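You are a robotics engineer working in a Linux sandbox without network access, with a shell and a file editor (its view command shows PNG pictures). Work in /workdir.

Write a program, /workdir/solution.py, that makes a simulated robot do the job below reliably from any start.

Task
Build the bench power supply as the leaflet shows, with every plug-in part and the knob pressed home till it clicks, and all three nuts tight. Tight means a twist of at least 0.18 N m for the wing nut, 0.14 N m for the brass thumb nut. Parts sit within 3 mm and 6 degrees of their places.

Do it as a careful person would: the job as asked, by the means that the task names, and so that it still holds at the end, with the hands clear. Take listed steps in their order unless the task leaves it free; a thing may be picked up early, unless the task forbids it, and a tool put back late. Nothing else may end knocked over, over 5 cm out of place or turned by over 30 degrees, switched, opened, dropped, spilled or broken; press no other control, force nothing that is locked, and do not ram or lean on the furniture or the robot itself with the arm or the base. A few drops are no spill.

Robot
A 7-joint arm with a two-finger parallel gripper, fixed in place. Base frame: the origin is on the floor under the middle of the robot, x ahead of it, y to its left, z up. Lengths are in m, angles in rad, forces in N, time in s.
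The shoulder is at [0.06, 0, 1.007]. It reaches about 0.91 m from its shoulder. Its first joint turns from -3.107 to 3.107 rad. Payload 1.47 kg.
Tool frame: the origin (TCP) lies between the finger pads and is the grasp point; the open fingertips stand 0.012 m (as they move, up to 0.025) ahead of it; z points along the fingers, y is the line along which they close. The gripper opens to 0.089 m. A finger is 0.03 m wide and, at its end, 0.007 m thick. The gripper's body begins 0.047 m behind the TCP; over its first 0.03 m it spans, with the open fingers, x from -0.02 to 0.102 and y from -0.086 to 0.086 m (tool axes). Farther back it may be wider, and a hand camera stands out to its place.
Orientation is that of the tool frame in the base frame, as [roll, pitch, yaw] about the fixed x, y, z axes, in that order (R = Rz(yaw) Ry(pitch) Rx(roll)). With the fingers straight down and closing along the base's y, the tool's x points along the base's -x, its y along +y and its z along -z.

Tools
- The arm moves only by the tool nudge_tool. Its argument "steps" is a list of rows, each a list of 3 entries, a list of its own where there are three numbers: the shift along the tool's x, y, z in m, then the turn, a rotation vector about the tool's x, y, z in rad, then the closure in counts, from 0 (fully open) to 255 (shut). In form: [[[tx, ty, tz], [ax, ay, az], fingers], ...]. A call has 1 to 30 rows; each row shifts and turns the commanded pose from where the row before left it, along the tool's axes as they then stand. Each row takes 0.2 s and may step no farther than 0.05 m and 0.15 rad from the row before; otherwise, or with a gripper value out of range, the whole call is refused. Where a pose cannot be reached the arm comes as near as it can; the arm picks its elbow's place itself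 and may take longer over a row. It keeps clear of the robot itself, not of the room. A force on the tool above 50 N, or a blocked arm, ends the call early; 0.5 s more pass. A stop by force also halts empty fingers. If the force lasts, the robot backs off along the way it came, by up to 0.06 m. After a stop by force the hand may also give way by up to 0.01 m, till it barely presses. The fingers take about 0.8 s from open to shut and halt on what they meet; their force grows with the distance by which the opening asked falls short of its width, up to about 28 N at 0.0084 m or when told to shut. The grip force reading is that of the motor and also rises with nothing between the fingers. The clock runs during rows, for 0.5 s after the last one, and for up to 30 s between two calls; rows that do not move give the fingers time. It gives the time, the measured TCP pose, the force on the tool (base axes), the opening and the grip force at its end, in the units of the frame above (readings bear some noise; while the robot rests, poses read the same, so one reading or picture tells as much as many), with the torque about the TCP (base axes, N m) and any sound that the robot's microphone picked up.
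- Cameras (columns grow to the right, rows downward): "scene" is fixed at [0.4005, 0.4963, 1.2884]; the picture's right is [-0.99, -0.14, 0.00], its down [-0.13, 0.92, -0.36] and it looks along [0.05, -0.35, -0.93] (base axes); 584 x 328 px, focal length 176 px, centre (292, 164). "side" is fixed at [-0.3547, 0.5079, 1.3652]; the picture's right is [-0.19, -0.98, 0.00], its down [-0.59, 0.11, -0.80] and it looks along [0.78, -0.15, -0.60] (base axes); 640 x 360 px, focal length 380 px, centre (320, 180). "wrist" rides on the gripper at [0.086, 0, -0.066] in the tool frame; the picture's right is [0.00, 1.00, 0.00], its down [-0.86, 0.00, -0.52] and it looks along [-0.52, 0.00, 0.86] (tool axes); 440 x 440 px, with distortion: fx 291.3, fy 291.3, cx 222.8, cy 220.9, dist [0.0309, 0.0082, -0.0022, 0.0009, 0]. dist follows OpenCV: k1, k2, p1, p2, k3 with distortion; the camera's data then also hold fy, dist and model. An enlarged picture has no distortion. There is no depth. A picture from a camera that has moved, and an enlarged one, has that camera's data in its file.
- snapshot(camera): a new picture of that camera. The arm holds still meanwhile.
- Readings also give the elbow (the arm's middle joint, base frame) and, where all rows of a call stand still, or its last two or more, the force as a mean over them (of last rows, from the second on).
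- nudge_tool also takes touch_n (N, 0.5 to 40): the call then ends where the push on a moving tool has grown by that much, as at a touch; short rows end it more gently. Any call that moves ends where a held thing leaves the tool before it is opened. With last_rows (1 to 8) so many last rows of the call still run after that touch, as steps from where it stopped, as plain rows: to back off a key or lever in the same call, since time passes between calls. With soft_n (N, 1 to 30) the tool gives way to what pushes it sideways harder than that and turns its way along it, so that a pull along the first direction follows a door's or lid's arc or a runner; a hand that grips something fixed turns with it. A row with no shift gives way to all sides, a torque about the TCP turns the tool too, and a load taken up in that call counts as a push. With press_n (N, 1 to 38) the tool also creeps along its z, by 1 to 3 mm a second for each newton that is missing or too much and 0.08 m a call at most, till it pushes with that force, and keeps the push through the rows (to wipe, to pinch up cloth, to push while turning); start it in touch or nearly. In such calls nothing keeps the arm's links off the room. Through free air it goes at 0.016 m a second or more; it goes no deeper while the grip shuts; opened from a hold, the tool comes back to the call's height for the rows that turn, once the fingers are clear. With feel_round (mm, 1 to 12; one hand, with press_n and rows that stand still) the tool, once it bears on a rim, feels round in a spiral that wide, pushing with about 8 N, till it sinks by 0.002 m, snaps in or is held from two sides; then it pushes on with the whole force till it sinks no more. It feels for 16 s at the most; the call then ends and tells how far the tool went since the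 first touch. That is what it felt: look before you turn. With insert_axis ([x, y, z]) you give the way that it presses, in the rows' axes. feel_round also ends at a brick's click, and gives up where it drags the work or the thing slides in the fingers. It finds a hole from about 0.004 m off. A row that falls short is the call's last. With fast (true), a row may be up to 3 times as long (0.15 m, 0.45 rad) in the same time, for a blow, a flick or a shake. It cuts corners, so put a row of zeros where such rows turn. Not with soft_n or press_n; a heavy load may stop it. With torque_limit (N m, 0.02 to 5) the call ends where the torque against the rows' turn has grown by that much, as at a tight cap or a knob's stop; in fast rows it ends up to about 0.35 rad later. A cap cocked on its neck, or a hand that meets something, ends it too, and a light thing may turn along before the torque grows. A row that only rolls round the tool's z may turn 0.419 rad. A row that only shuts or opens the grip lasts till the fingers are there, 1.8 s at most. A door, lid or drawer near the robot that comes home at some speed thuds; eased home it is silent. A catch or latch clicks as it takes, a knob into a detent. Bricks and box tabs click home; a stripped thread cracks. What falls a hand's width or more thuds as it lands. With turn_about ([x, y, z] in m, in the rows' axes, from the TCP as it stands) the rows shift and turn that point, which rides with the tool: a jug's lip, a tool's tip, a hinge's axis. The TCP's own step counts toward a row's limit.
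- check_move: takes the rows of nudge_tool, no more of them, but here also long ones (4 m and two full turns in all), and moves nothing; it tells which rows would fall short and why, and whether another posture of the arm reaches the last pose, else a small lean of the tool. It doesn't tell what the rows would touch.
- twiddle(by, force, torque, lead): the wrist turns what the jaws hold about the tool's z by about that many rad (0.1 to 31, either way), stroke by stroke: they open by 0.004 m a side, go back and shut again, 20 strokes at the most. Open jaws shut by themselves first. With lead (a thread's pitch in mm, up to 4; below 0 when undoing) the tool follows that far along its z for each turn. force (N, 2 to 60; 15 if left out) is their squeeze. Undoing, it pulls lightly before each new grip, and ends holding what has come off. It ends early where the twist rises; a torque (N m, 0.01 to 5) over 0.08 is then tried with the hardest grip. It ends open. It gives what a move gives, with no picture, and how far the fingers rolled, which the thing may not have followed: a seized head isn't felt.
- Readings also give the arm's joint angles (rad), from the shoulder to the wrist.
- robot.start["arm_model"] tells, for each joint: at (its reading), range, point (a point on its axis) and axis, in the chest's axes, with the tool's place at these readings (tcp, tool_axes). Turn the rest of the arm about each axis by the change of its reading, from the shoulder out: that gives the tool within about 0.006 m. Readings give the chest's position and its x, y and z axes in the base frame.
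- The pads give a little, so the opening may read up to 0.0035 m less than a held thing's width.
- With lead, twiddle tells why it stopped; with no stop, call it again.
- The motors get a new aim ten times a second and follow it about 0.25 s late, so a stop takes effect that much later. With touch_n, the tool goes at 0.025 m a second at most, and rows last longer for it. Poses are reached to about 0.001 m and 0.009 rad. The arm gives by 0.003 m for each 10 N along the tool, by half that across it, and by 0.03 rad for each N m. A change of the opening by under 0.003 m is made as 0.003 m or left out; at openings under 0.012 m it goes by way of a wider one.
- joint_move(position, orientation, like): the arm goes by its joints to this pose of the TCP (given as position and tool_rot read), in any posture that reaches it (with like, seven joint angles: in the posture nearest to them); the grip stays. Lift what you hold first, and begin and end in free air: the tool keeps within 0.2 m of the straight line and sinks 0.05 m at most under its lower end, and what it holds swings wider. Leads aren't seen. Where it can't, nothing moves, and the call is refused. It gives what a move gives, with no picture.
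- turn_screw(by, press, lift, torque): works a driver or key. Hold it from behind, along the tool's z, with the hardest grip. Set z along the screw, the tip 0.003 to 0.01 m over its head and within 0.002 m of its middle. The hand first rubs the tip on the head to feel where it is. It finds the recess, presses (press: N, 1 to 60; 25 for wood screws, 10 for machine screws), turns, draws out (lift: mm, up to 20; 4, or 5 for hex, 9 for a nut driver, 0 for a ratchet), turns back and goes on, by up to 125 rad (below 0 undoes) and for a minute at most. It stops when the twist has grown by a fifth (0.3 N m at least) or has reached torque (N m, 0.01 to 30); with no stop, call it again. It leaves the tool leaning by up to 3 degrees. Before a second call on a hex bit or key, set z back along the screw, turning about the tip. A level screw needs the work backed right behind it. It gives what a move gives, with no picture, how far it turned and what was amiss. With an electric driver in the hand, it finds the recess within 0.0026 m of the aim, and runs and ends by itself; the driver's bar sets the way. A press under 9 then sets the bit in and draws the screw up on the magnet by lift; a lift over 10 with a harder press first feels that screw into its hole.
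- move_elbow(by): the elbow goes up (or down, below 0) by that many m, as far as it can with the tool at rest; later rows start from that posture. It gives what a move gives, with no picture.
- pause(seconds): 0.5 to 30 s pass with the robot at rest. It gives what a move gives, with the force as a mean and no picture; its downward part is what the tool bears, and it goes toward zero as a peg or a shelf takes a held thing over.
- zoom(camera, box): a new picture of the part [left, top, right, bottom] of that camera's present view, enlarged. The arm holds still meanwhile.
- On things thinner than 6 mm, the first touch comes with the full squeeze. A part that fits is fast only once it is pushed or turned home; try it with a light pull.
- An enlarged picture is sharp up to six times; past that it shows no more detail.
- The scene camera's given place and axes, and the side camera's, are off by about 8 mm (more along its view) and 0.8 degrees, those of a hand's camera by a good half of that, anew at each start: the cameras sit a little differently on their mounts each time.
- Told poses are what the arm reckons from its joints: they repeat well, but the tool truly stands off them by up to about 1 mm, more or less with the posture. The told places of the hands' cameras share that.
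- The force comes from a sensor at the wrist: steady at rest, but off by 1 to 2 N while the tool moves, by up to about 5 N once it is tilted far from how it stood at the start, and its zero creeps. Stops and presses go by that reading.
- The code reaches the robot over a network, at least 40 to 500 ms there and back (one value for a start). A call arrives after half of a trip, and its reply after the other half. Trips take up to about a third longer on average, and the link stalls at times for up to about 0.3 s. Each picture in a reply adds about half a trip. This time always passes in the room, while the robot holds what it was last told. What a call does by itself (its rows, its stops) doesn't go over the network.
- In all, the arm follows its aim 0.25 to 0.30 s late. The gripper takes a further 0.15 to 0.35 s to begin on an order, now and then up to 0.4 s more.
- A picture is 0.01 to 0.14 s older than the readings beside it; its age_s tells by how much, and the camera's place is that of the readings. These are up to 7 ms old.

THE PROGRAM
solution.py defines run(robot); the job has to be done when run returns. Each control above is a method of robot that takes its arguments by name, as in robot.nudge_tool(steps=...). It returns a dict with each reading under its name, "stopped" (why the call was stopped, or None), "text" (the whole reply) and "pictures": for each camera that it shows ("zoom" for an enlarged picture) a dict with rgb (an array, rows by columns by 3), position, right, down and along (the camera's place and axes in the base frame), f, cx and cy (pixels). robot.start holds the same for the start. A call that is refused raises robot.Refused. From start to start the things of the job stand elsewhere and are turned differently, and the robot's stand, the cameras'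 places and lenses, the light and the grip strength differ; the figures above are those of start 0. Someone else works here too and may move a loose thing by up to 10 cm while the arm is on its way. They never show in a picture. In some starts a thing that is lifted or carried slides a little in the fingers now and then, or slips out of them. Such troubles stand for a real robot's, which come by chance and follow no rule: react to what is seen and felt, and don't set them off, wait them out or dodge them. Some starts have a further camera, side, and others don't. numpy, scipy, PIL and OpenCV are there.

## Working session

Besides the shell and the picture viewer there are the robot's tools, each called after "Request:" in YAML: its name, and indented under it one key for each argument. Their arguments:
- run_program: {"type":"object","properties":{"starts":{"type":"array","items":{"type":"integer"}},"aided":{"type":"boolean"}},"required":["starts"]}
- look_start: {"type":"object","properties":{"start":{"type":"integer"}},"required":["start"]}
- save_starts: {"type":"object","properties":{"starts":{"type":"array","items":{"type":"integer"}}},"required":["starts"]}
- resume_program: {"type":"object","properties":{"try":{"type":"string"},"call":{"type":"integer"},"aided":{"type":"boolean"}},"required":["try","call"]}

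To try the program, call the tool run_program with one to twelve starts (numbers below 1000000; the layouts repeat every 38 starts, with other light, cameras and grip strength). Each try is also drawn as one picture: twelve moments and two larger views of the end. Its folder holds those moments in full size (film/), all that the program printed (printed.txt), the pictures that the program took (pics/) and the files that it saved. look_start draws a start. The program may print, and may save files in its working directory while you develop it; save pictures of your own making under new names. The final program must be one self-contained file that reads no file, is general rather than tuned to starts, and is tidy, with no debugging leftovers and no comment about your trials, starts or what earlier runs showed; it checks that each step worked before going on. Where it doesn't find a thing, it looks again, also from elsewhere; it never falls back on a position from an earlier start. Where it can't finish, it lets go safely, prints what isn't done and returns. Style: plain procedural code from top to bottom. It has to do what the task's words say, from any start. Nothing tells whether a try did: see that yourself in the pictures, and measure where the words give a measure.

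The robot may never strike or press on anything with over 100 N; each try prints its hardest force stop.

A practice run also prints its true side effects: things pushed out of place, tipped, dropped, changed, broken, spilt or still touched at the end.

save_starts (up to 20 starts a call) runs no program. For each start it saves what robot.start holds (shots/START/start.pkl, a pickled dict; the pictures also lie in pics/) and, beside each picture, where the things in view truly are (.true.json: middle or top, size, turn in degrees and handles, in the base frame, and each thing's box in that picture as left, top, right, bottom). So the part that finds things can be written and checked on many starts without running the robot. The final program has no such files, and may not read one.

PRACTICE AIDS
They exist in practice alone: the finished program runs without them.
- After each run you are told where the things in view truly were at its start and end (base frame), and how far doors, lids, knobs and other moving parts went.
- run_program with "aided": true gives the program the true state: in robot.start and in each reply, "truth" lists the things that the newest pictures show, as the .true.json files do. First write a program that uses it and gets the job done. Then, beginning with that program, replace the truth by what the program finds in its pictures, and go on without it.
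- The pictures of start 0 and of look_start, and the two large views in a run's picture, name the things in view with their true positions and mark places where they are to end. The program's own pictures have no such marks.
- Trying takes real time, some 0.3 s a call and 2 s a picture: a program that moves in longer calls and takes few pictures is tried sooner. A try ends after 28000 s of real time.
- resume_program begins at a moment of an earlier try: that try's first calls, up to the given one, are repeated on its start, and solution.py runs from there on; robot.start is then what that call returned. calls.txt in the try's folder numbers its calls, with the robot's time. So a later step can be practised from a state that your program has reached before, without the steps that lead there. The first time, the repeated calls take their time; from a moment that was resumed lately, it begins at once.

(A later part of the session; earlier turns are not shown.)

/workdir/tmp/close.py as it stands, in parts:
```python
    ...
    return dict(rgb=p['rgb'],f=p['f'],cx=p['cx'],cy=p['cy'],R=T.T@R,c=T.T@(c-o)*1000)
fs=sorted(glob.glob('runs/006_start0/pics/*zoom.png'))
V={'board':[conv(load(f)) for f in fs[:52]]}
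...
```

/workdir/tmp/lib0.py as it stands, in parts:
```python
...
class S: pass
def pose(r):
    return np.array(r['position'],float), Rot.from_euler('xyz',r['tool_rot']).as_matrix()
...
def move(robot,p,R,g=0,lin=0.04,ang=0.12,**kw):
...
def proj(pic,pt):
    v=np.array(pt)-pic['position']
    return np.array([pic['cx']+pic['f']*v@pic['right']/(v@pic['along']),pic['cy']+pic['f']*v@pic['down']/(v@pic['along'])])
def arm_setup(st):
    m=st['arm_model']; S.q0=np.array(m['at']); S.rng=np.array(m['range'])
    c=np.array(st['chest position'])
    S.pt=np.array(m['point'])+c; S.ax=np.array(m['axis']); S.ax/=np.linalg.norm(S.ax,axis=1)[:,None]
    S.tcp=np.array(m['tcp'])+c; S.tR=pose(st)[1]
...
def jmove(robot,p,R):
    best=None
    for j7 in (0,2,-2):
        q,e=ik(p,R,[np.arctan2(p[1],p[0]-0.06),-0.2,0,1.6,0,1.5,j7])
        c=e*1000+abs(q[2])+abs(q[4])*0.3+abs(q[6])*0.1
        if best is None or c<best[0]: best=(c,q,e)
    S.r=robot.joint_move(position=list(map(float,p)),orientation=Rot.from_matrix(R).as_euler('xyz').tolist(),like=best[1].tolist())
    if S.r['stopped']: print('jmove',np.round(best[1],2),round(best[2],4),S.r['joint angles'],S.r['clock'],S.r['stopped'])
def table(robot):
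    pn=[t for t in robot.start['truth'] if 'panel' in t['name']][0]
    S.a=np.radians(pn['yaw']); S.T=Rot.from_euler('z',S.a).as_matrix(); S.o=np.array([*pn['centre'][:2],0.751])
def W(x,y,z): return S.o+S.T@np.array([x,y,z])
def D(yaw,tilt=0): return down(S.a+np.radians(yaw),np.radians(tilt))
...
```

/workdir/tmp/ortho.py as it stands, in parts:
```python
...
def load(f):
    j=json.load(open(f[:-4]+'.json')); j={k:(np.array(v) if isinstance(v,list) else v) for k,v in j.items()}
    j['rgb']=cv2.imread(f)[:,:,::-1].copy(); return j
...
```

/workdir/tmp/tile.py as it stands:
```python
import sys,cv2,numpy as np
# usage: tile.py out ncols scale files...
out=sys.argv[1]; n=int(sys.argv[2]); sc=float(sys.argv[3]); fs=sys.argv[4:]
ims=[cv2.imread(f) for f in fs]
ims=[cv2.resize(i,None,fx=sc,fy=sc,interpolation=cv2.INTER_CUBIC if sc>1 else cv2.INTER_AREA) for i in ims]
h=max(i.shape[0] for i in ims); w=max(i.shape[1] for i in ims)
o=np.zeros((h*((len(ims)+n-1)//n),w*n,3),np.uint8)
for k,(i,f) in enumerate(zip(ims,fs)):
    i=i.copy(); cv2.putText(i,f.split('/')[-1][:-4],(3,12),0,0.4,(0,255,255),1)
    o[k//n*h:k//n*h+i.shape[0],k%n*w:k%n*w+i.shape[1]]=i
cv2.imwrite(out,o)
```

View /workdir/tmp/t.png

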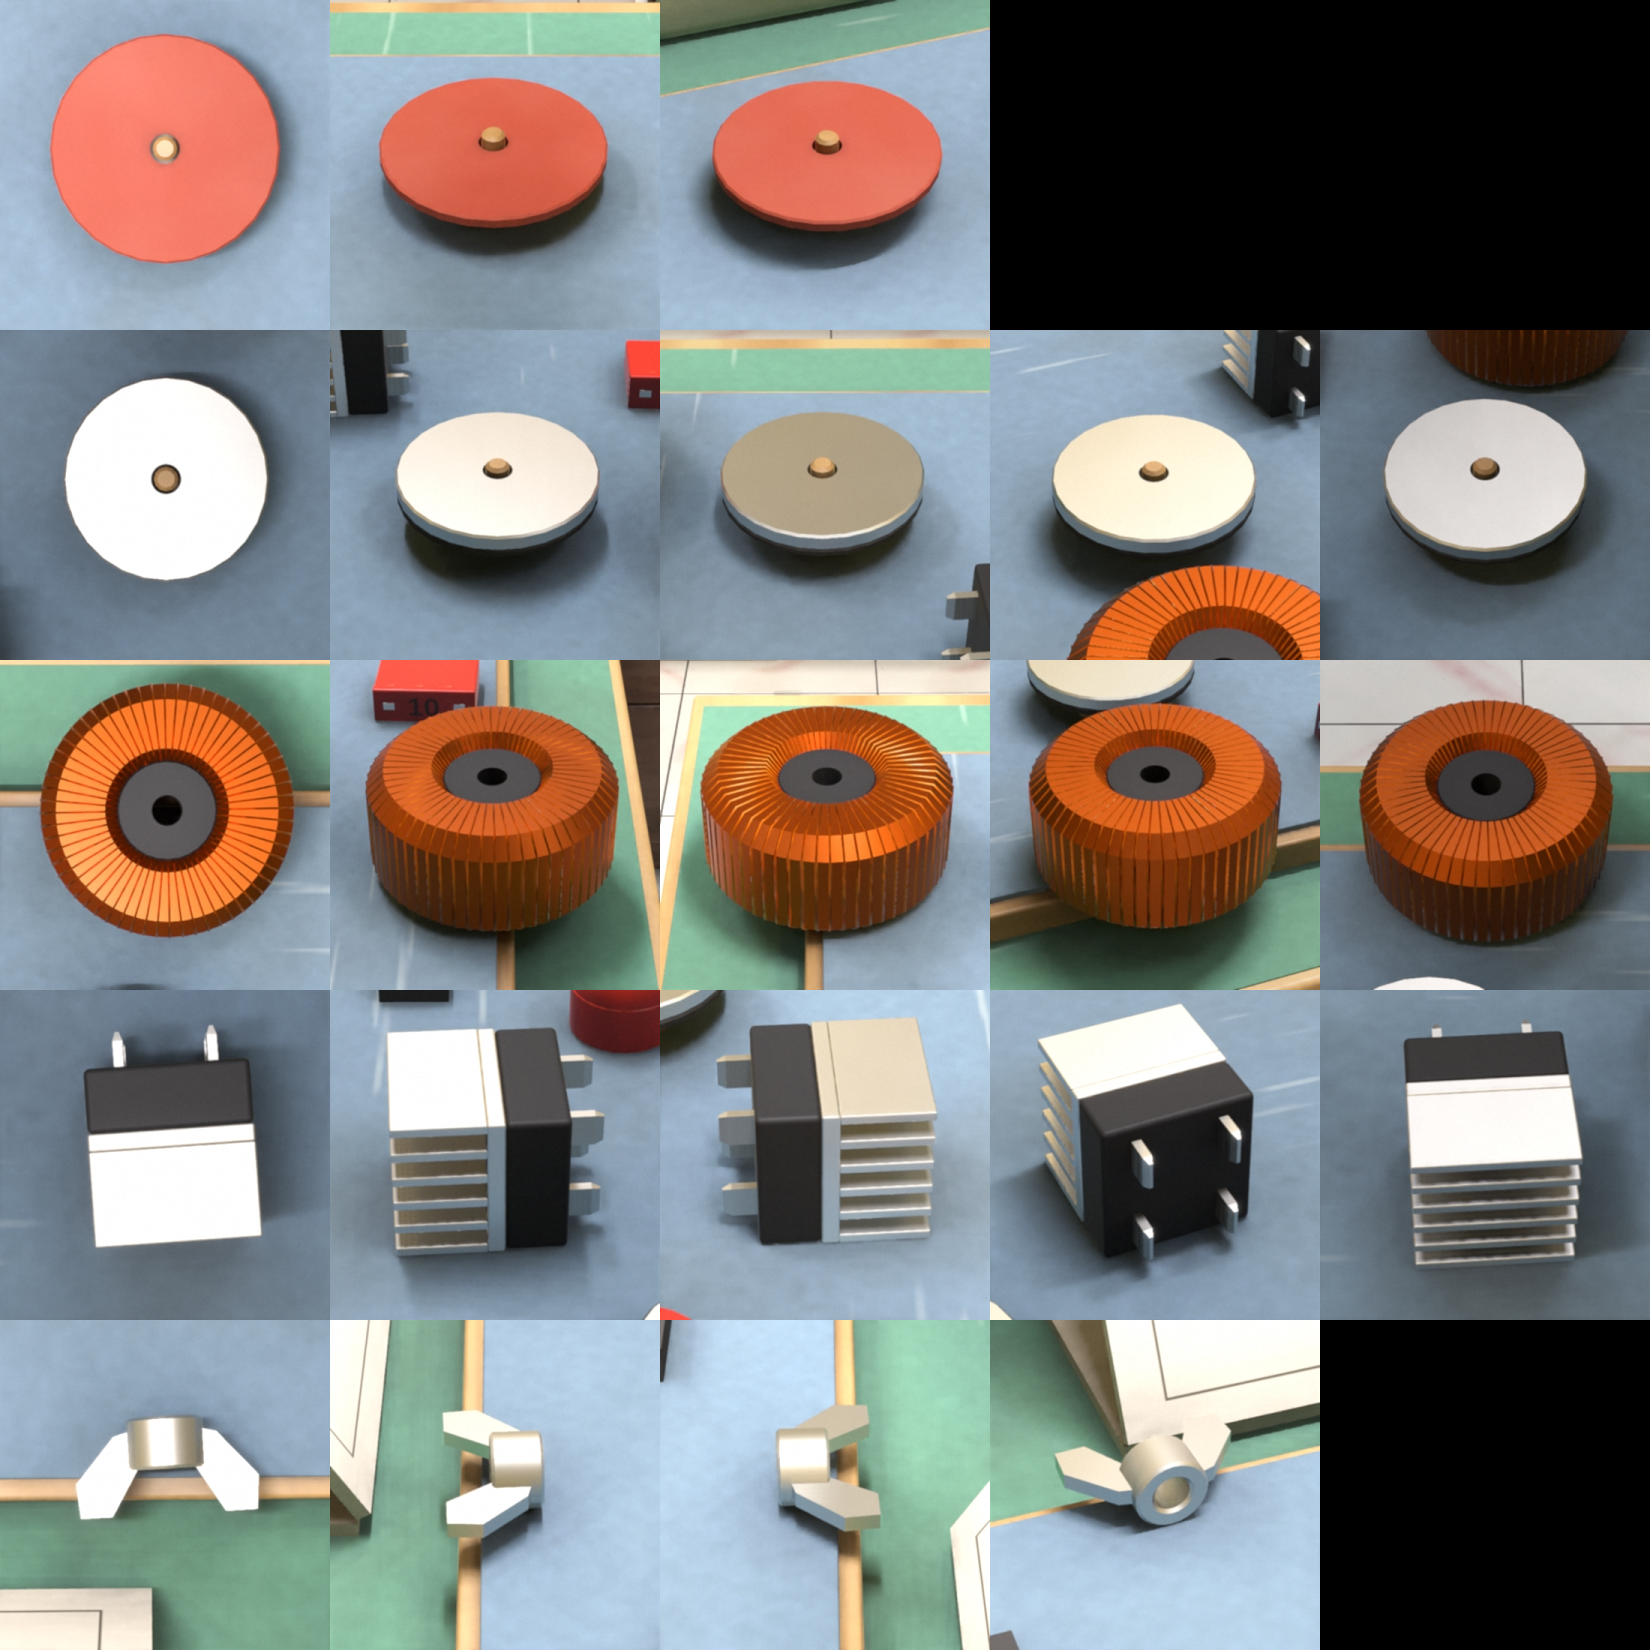

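View /workdir/tmp/t2.png

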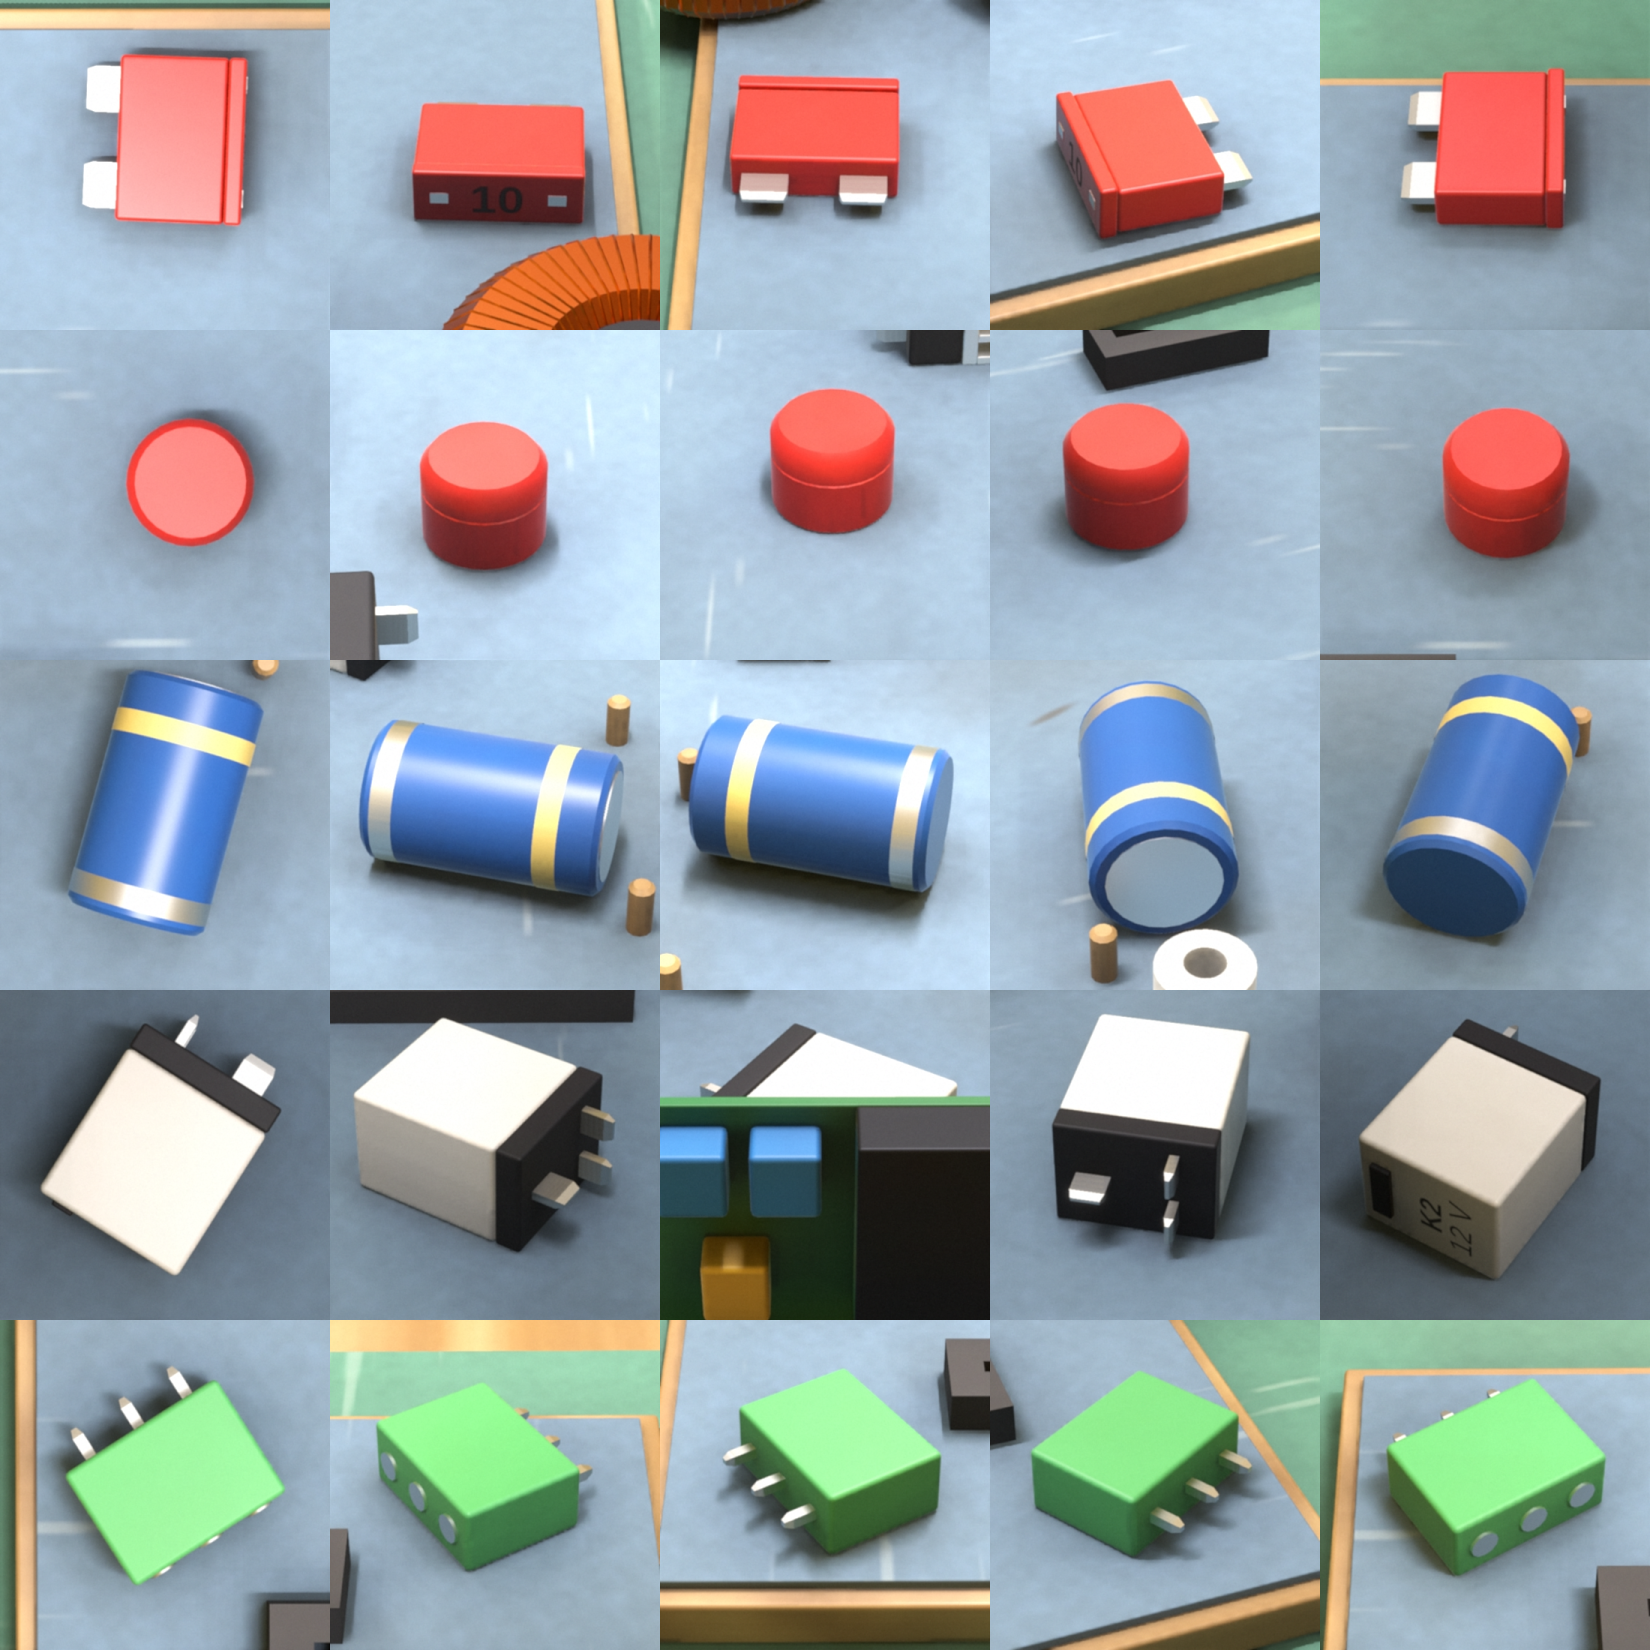

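View /workdir/tmp/t3.png

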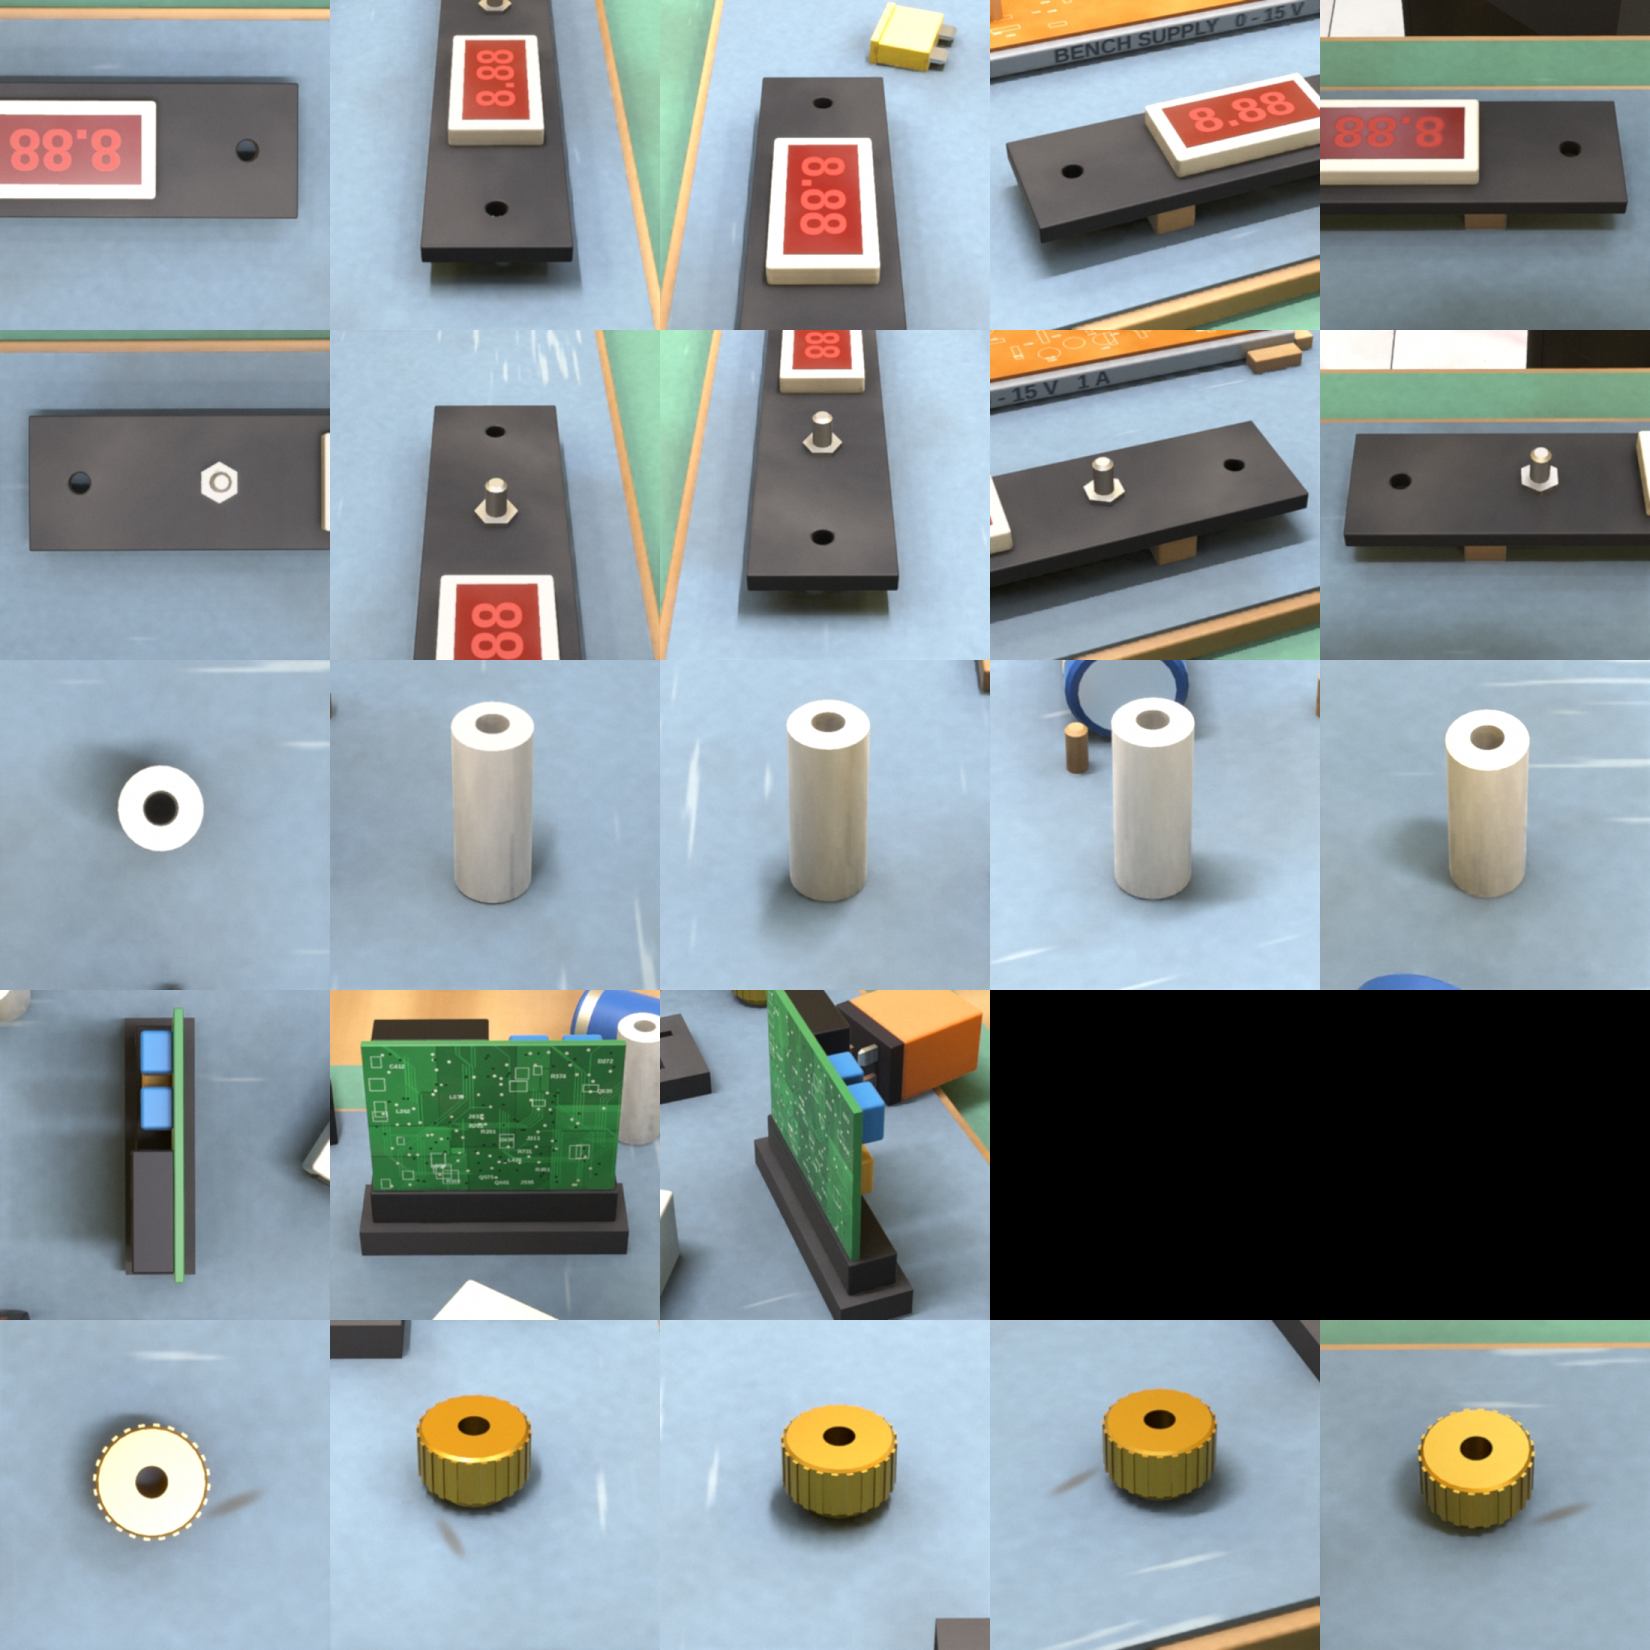

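```bash
cd /workdir
cat tmp/lib0.py > solution.py; cat >> solution.py <<'E'
def rest(robot,g=0,n=2):
    S.r=robot.nudge_tool(steps=[[[0,0,0],[0,0,0],g]]*n)
def err(p,R):
    p1,R1=pose(S.r); return np.round((p1-p)*1000,1).tolist(),np.round(Rot.from_matrix(R1@R.T).as_rotvec()*1000).tolist()
def sidezoom(robot,pt,half):
    pic=robot.start['pictures']['side']; u,v=proj(pic,pt); h=pic['f']*half/((pt-pic['position'])@pic['along'])
    robot.zoom(camera='side',box=[int(u-h*16/9),int(v-h),int(u+h*16/9),int(v+h)])
def run(robot):
    S.r=robot.start; arm_setup(robot.start); table(robot)
    R=D(-90,0); p=W(-0.2,0.05,0.2)
    jmove(robot,p,R); print('jm',err(p,R))
    for i in range(2): rest(robot); print('rest',err(p,R))
    for d in ([0,0,0.04],[0.04,0,0],[0,0.001,0],[0,0.0005,0],[0,-0.0005,0],[0.0003,0,0],[0,0,-0.04],[-0.04,0,0]):
        S.r=robot.nudge_tool(steps=[[d,[0,0,0],0]]); p=p+R@d; e=err(p,R); rest(robot); print(d,e,err(p,R))
    G=[]
    for g in (30,60,90,120,150,180,210,225,240,255,225,150,60):
        S.r=robot.nudge_tool(steps=[[[0,0,0],[0,0,0],g]]); G.append((g,S.r['finger_gap'],S.r['grip_force'],S.r['clock']))
    print(G)
    c=robot.start['pictures']['side']['position']
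    p=W(-0.25,0.0,0.22); v=(c-p)/np.linalg.norm(c-p)
    z=np.array([0,0,-1.]); z-=v*(z@v); z/=np.linalg.norm(z)
    for x in (-v,np.cross(z,v)):
        R=np.array([x,np.cross(z,x),z]).T
        jmove(robot,p,R)
        for g in (0,170,255):
            rest(robot,g,6); sidezoom(robot,p-z*0.06,0.1)
            json.dump([S.r['position'],S.r['tool_rot'],S.r['finger_gap']],open('g%d_%d.json'%(g,abs(x@v)>0.5),'w'))
    R=D(-90,0); p=W(-0.34,0.12,0.1); jmove(robot,p,R)
    for g in (255,200,150,100,0):
        move(robot,W(-0.34,0.12,0.04),R,g); rest(robot,g,4)
        move(robot,W(-0.34,0.12,0.0),R,g,lin=0.002,touch_n=3)
        print(g,S.r['finger_gap'],round(S.r['position'][2]-0.751,4),S.r['ft_force'],S.r['clock']); rest(robot,g,3); print('   ',round(S.r['position'][2]-0.751,4),S.r['mean force'])
        move(robot,W(-0.34,0.12,0.04),R,g)
E
```

```text
(no output)
```

Request:
run_program:
  starts: [0]
  aided: true

```text
start 0: the program ran to its end; ended at 105 s after 72 calls; force stops 0; side effects: none; picture: runs/008_start0/film.png
truly, at the start (base frame, m): red rubber pad middle [0.233, 0.614, 0.762], turned -45.0 degrees; copper ring transformer middle [0.047, 0.446, 0.765], turned -44.0 degrees; steel clamp disc middle [0.105, 0.487, 0.764], turned -45.0 degrees; white spacer middle [0.485, 0.113, 0.768], turned -17.0 degrees; white spacer middle [0.661, 0.016, 0.768], turned -67.0 degrees; black meter panel middle [0.325, 0.226, 0.77], turned -45.0 degrees; wing nut middle [0.357, 0.559, 0.758], turned 138.0 degrees; orange plug-in relay middle [0.736, 0.084, 0.761], turned -34.0 degrees; white plug-in relay middle [0.616, 0.113, 0.761], turned 14.0 degrees; purple plug-in relay middle [0.686, 0.218, 0.761], turned -50.0 degrees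; red blade fuse middle [0.113, 0.408, 0.756], turned -137.0 degrees; yellow blade fuse middle [0.256, 0.343, 0.756], turned -62.0 degrees; finned rectifier middle [0.177, 0.476, 0.765], turned -177.0 degrees; green regulator card middle [0.66, 0.074, 0.782], turned -45.0 degrees; green terminal block middle [0.579, -0.047, 0.757], turned -95.0 degrees; blue can capacitor middle [0.539, 0.146, 0.763], turned 84.0 degrees
truly, at the end (base frame, m): red rubber pad middle [0.233, 0.614, 0.762], turned -45.0 degrees; copper ring transformer middle [0.047, 0.446, 0.765], turned -44.0 degrees; steel clamp disc middle [0.105, 0.487, 0.764], turned -45.0 degrees; white spacer middle [0.485, 0.113, 0.768], turned -17.0 degrees; white spacer middle [0.661, 0.016, 0.768], turned -67.0 degrees; black meter panel middle [0.325, 0.226, 0.77], turned -45.0 degrees; wing nut middle [0.355, 0.561, 0.757], turned 138.0 degrees; orange plug-in relay middle [0.736, 0.084, 0.761], turned -34.0 degrees; white plug-in relay middle [0.616, 0.113, 0.761], turned 14.0 degrees; purple plug-in relay middle [0.686, 0.218, 0.761], turned -50.0 degrees; red blade fuse middle [0.113, 0.408, 0.756], turned -137.0 degrees; yellow blade fuse middle [0.256, 0.343, 0.756], turned -62.0 degrees; finned rectifier middle [0.177, 0.476, 0.765], turned -177.0 degrees; green regulator card middle [0.66, 0.074, 0.782], turned -45.0 degrees; green terminal block middle [0.579, -0.047, 0.757], turned -95.0 degrees; blue can capacitor middle [0.54, 0.143, 0.764], turned -61.0 degrees
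jm ([-0.2, 0.5, -0.3], [-5.0, 2.0, -3.0])
rest ([0.1, 0.4, 0.1], [-3.0, 4.0, -5.0])
rest ([0.1, 0.4, 0.1], [-3.0, 4.0, -5.0])
[0, 0, 0.04] ([-0.1, 0.2, 0.0], [-3.0, 2.0, 4.0]) ([-0.1, -0.1, -0.2], [-3.0, 2.0, 4.0])
[0.04, 0, 0] ([0.8, -0.6, -0.2], [-4.0, 3.0, 2.0]) ([0.1, -0.8, -0.2], [-3.0, 2.0, 4.0])
[0, 0.001, 0] ([0.3, -0.2, -0.1], [-3.0, 2.0, 4.0]) ([0.2, -0.1, -0.1], [-3.0, 2.0, 4.0])
[0, 0.0005, 0] ([-0.2, 0.3, -0.1], [-3.0, 2.0, 4.0]) ([-0.2, 0.3, -0.1], [-3.0, 2.0, 4.0])
[0, -0.0005, 0] ([0.2, -0.1, -0.1], [-3.0, 2.0, 4.0]) ([0.2, -0.1, -0.1], [-3.0, 2.0, 4.0])
[0.0003, 0, 0] ([-0.0, -0.3, -0.1], [-3.0, 2.0, 4.0]) ([-0.0, -0.3, -0.1], [-3.0, 2.0, 4.0])
[0, 0, -0.04] ([-0.3, 0.1, 0.4], [-0.0, 3.0, 4.0]) ([0.1, -0.2, -0.0], [-3.0, 2.0, 4.0])
[-0.04, 0, 0] ([0.0, -0.8, -0.1], [-0.0, 3.0, 4.0]) ([-0.2, -0.3, -0.2], [-3.0, 2.0, 4.0])
[(30, 0.0787, 0.0, 23.8), (60, 0.0678, 0.1, 25.1), (90, 0.0579, 0.1, 26.4), (120, 0.0467, 0.1, 27.7), (150, 0.0368, 0.0, 29.0), (180, 0.0259, 0.0, 30.3), (210, 0.016, 0.0, 31.6), (225, 0.0099, 0.1, 32.8), (240, 0.0051, 0.1, 34.5), (255, 0.0, 22.0, 35.8), (225, 0.0109, 0.0, 37.1), (150, 0.0368, 0.1, 38.6), (60, 0.0678, 0.2, 40.1)]
stopped stopped in row 10: the force on the tool changed by as much as was asked; the commanded pose now lies on the row's line, as far along as the tool got
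255 0.0 0.0239 [-0.1, -0.3, 0.7] 69.7
    0.0239 [-0.08, -0.11, 0.33]
stopped stopped in row 10: the force on the tool changed by as much as was asked; the commanded pose now lies on the row's line, as far along as the tool got
200 0.0189 0.025 [0.0, -0.4, 0.7] 77.4
    0.025 [-0.06, -0.18, 0.32]
stopped stopped in row 11: the force on the tool changed by as much as was asked; the commanded pose now lies on the row's line, as far along as the tool got
150 0.0368 0.0244 [0.1, -0.4, 0.5] 85.4
    0.0244 [-0.02, -0.27, 0.32]
stopped stopped in row 12: the force on the tool changed by as much as was asked; the commanded pose now lies on the row's line, as far along as the tool got
100 0.0541 0.0222 [0.0, -0.4, 0.9] 93.6
    0.0222 [0.12, -0.33, 0.71]
stopped stopped in row 17: the force on the tool changed by as much as was asked; the commanded pose now lies on the row's line, as far along as the tool got
0 0.089 0.012 [0.0, -0.3, 0.7] 102.7
    0.012 [-0.13, -0.2, 0.37]
```

```bash
cd /workdir && cat > tmp/grip.py <<'E'
import sys; sys.path.insert(0,'tmp')
from ortho import *
from scipy.spatial.transform import Rotation as Rot
d='runs/008_start0'; fs=sorted(glob.glob(d+'/pics/*zoom.png')); ims=[]
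for f,nm in zip(fs,['g0_1','g170_1','g255_1','g0_0','g170_0','g255_0']):
    p=load(f); pos,rot,gap=json.load(open(f'{d}/{nm}.json')); R=Rot.from_euler('xyz',rot).as_matrix()
    ax=1 if nm[-1]=='1' else 0
    us=np.arange(-0.11,0.13,0.00045); zs=np.arange(-0.17,0.045,0.00045); U,Z=np.meshgrid(us,zs)
    P=np.array(pos)+U[...,None]*R[:,ax]+Z[...,None]*R[:,2]; v=P-p['position']; dd=v@p['along']
    im=cv2.remap(p['rgb'][:,:,::-1],(p['cx']+p['f']*(v@p['right'])/dd-.5).astype('f4'),(p['cy']+p['f']*(v@p['down'])/dd-.5).astype('f4'),cv2.INTER_CUBIC)
    im=(255*(im/255.)**0.6).astype('u1')
    for k in range(-10,13,2):
        x=int((k/100+0.11)/0.00045); im[::4,x]=(0,0,255); cv2.putText(im,str(k*10),(x-10,10),0,0.35,(255,0,0))
    for k in range(-16,5,2):
        y=int((k/100+0.17)/0.00045); im[y,::4]=(0,0,255); cv2.putText(im,str(k*10),(0,y),0,0.35,(255,0,0))
    ims.append(im)
cv2.imwrite('tmp/t.png',np.vstack([np.hstack(ims[:3]),np.hstack(ims[3:])]))
E
python3 tmp/grip.py
```

```text
(no output)
```

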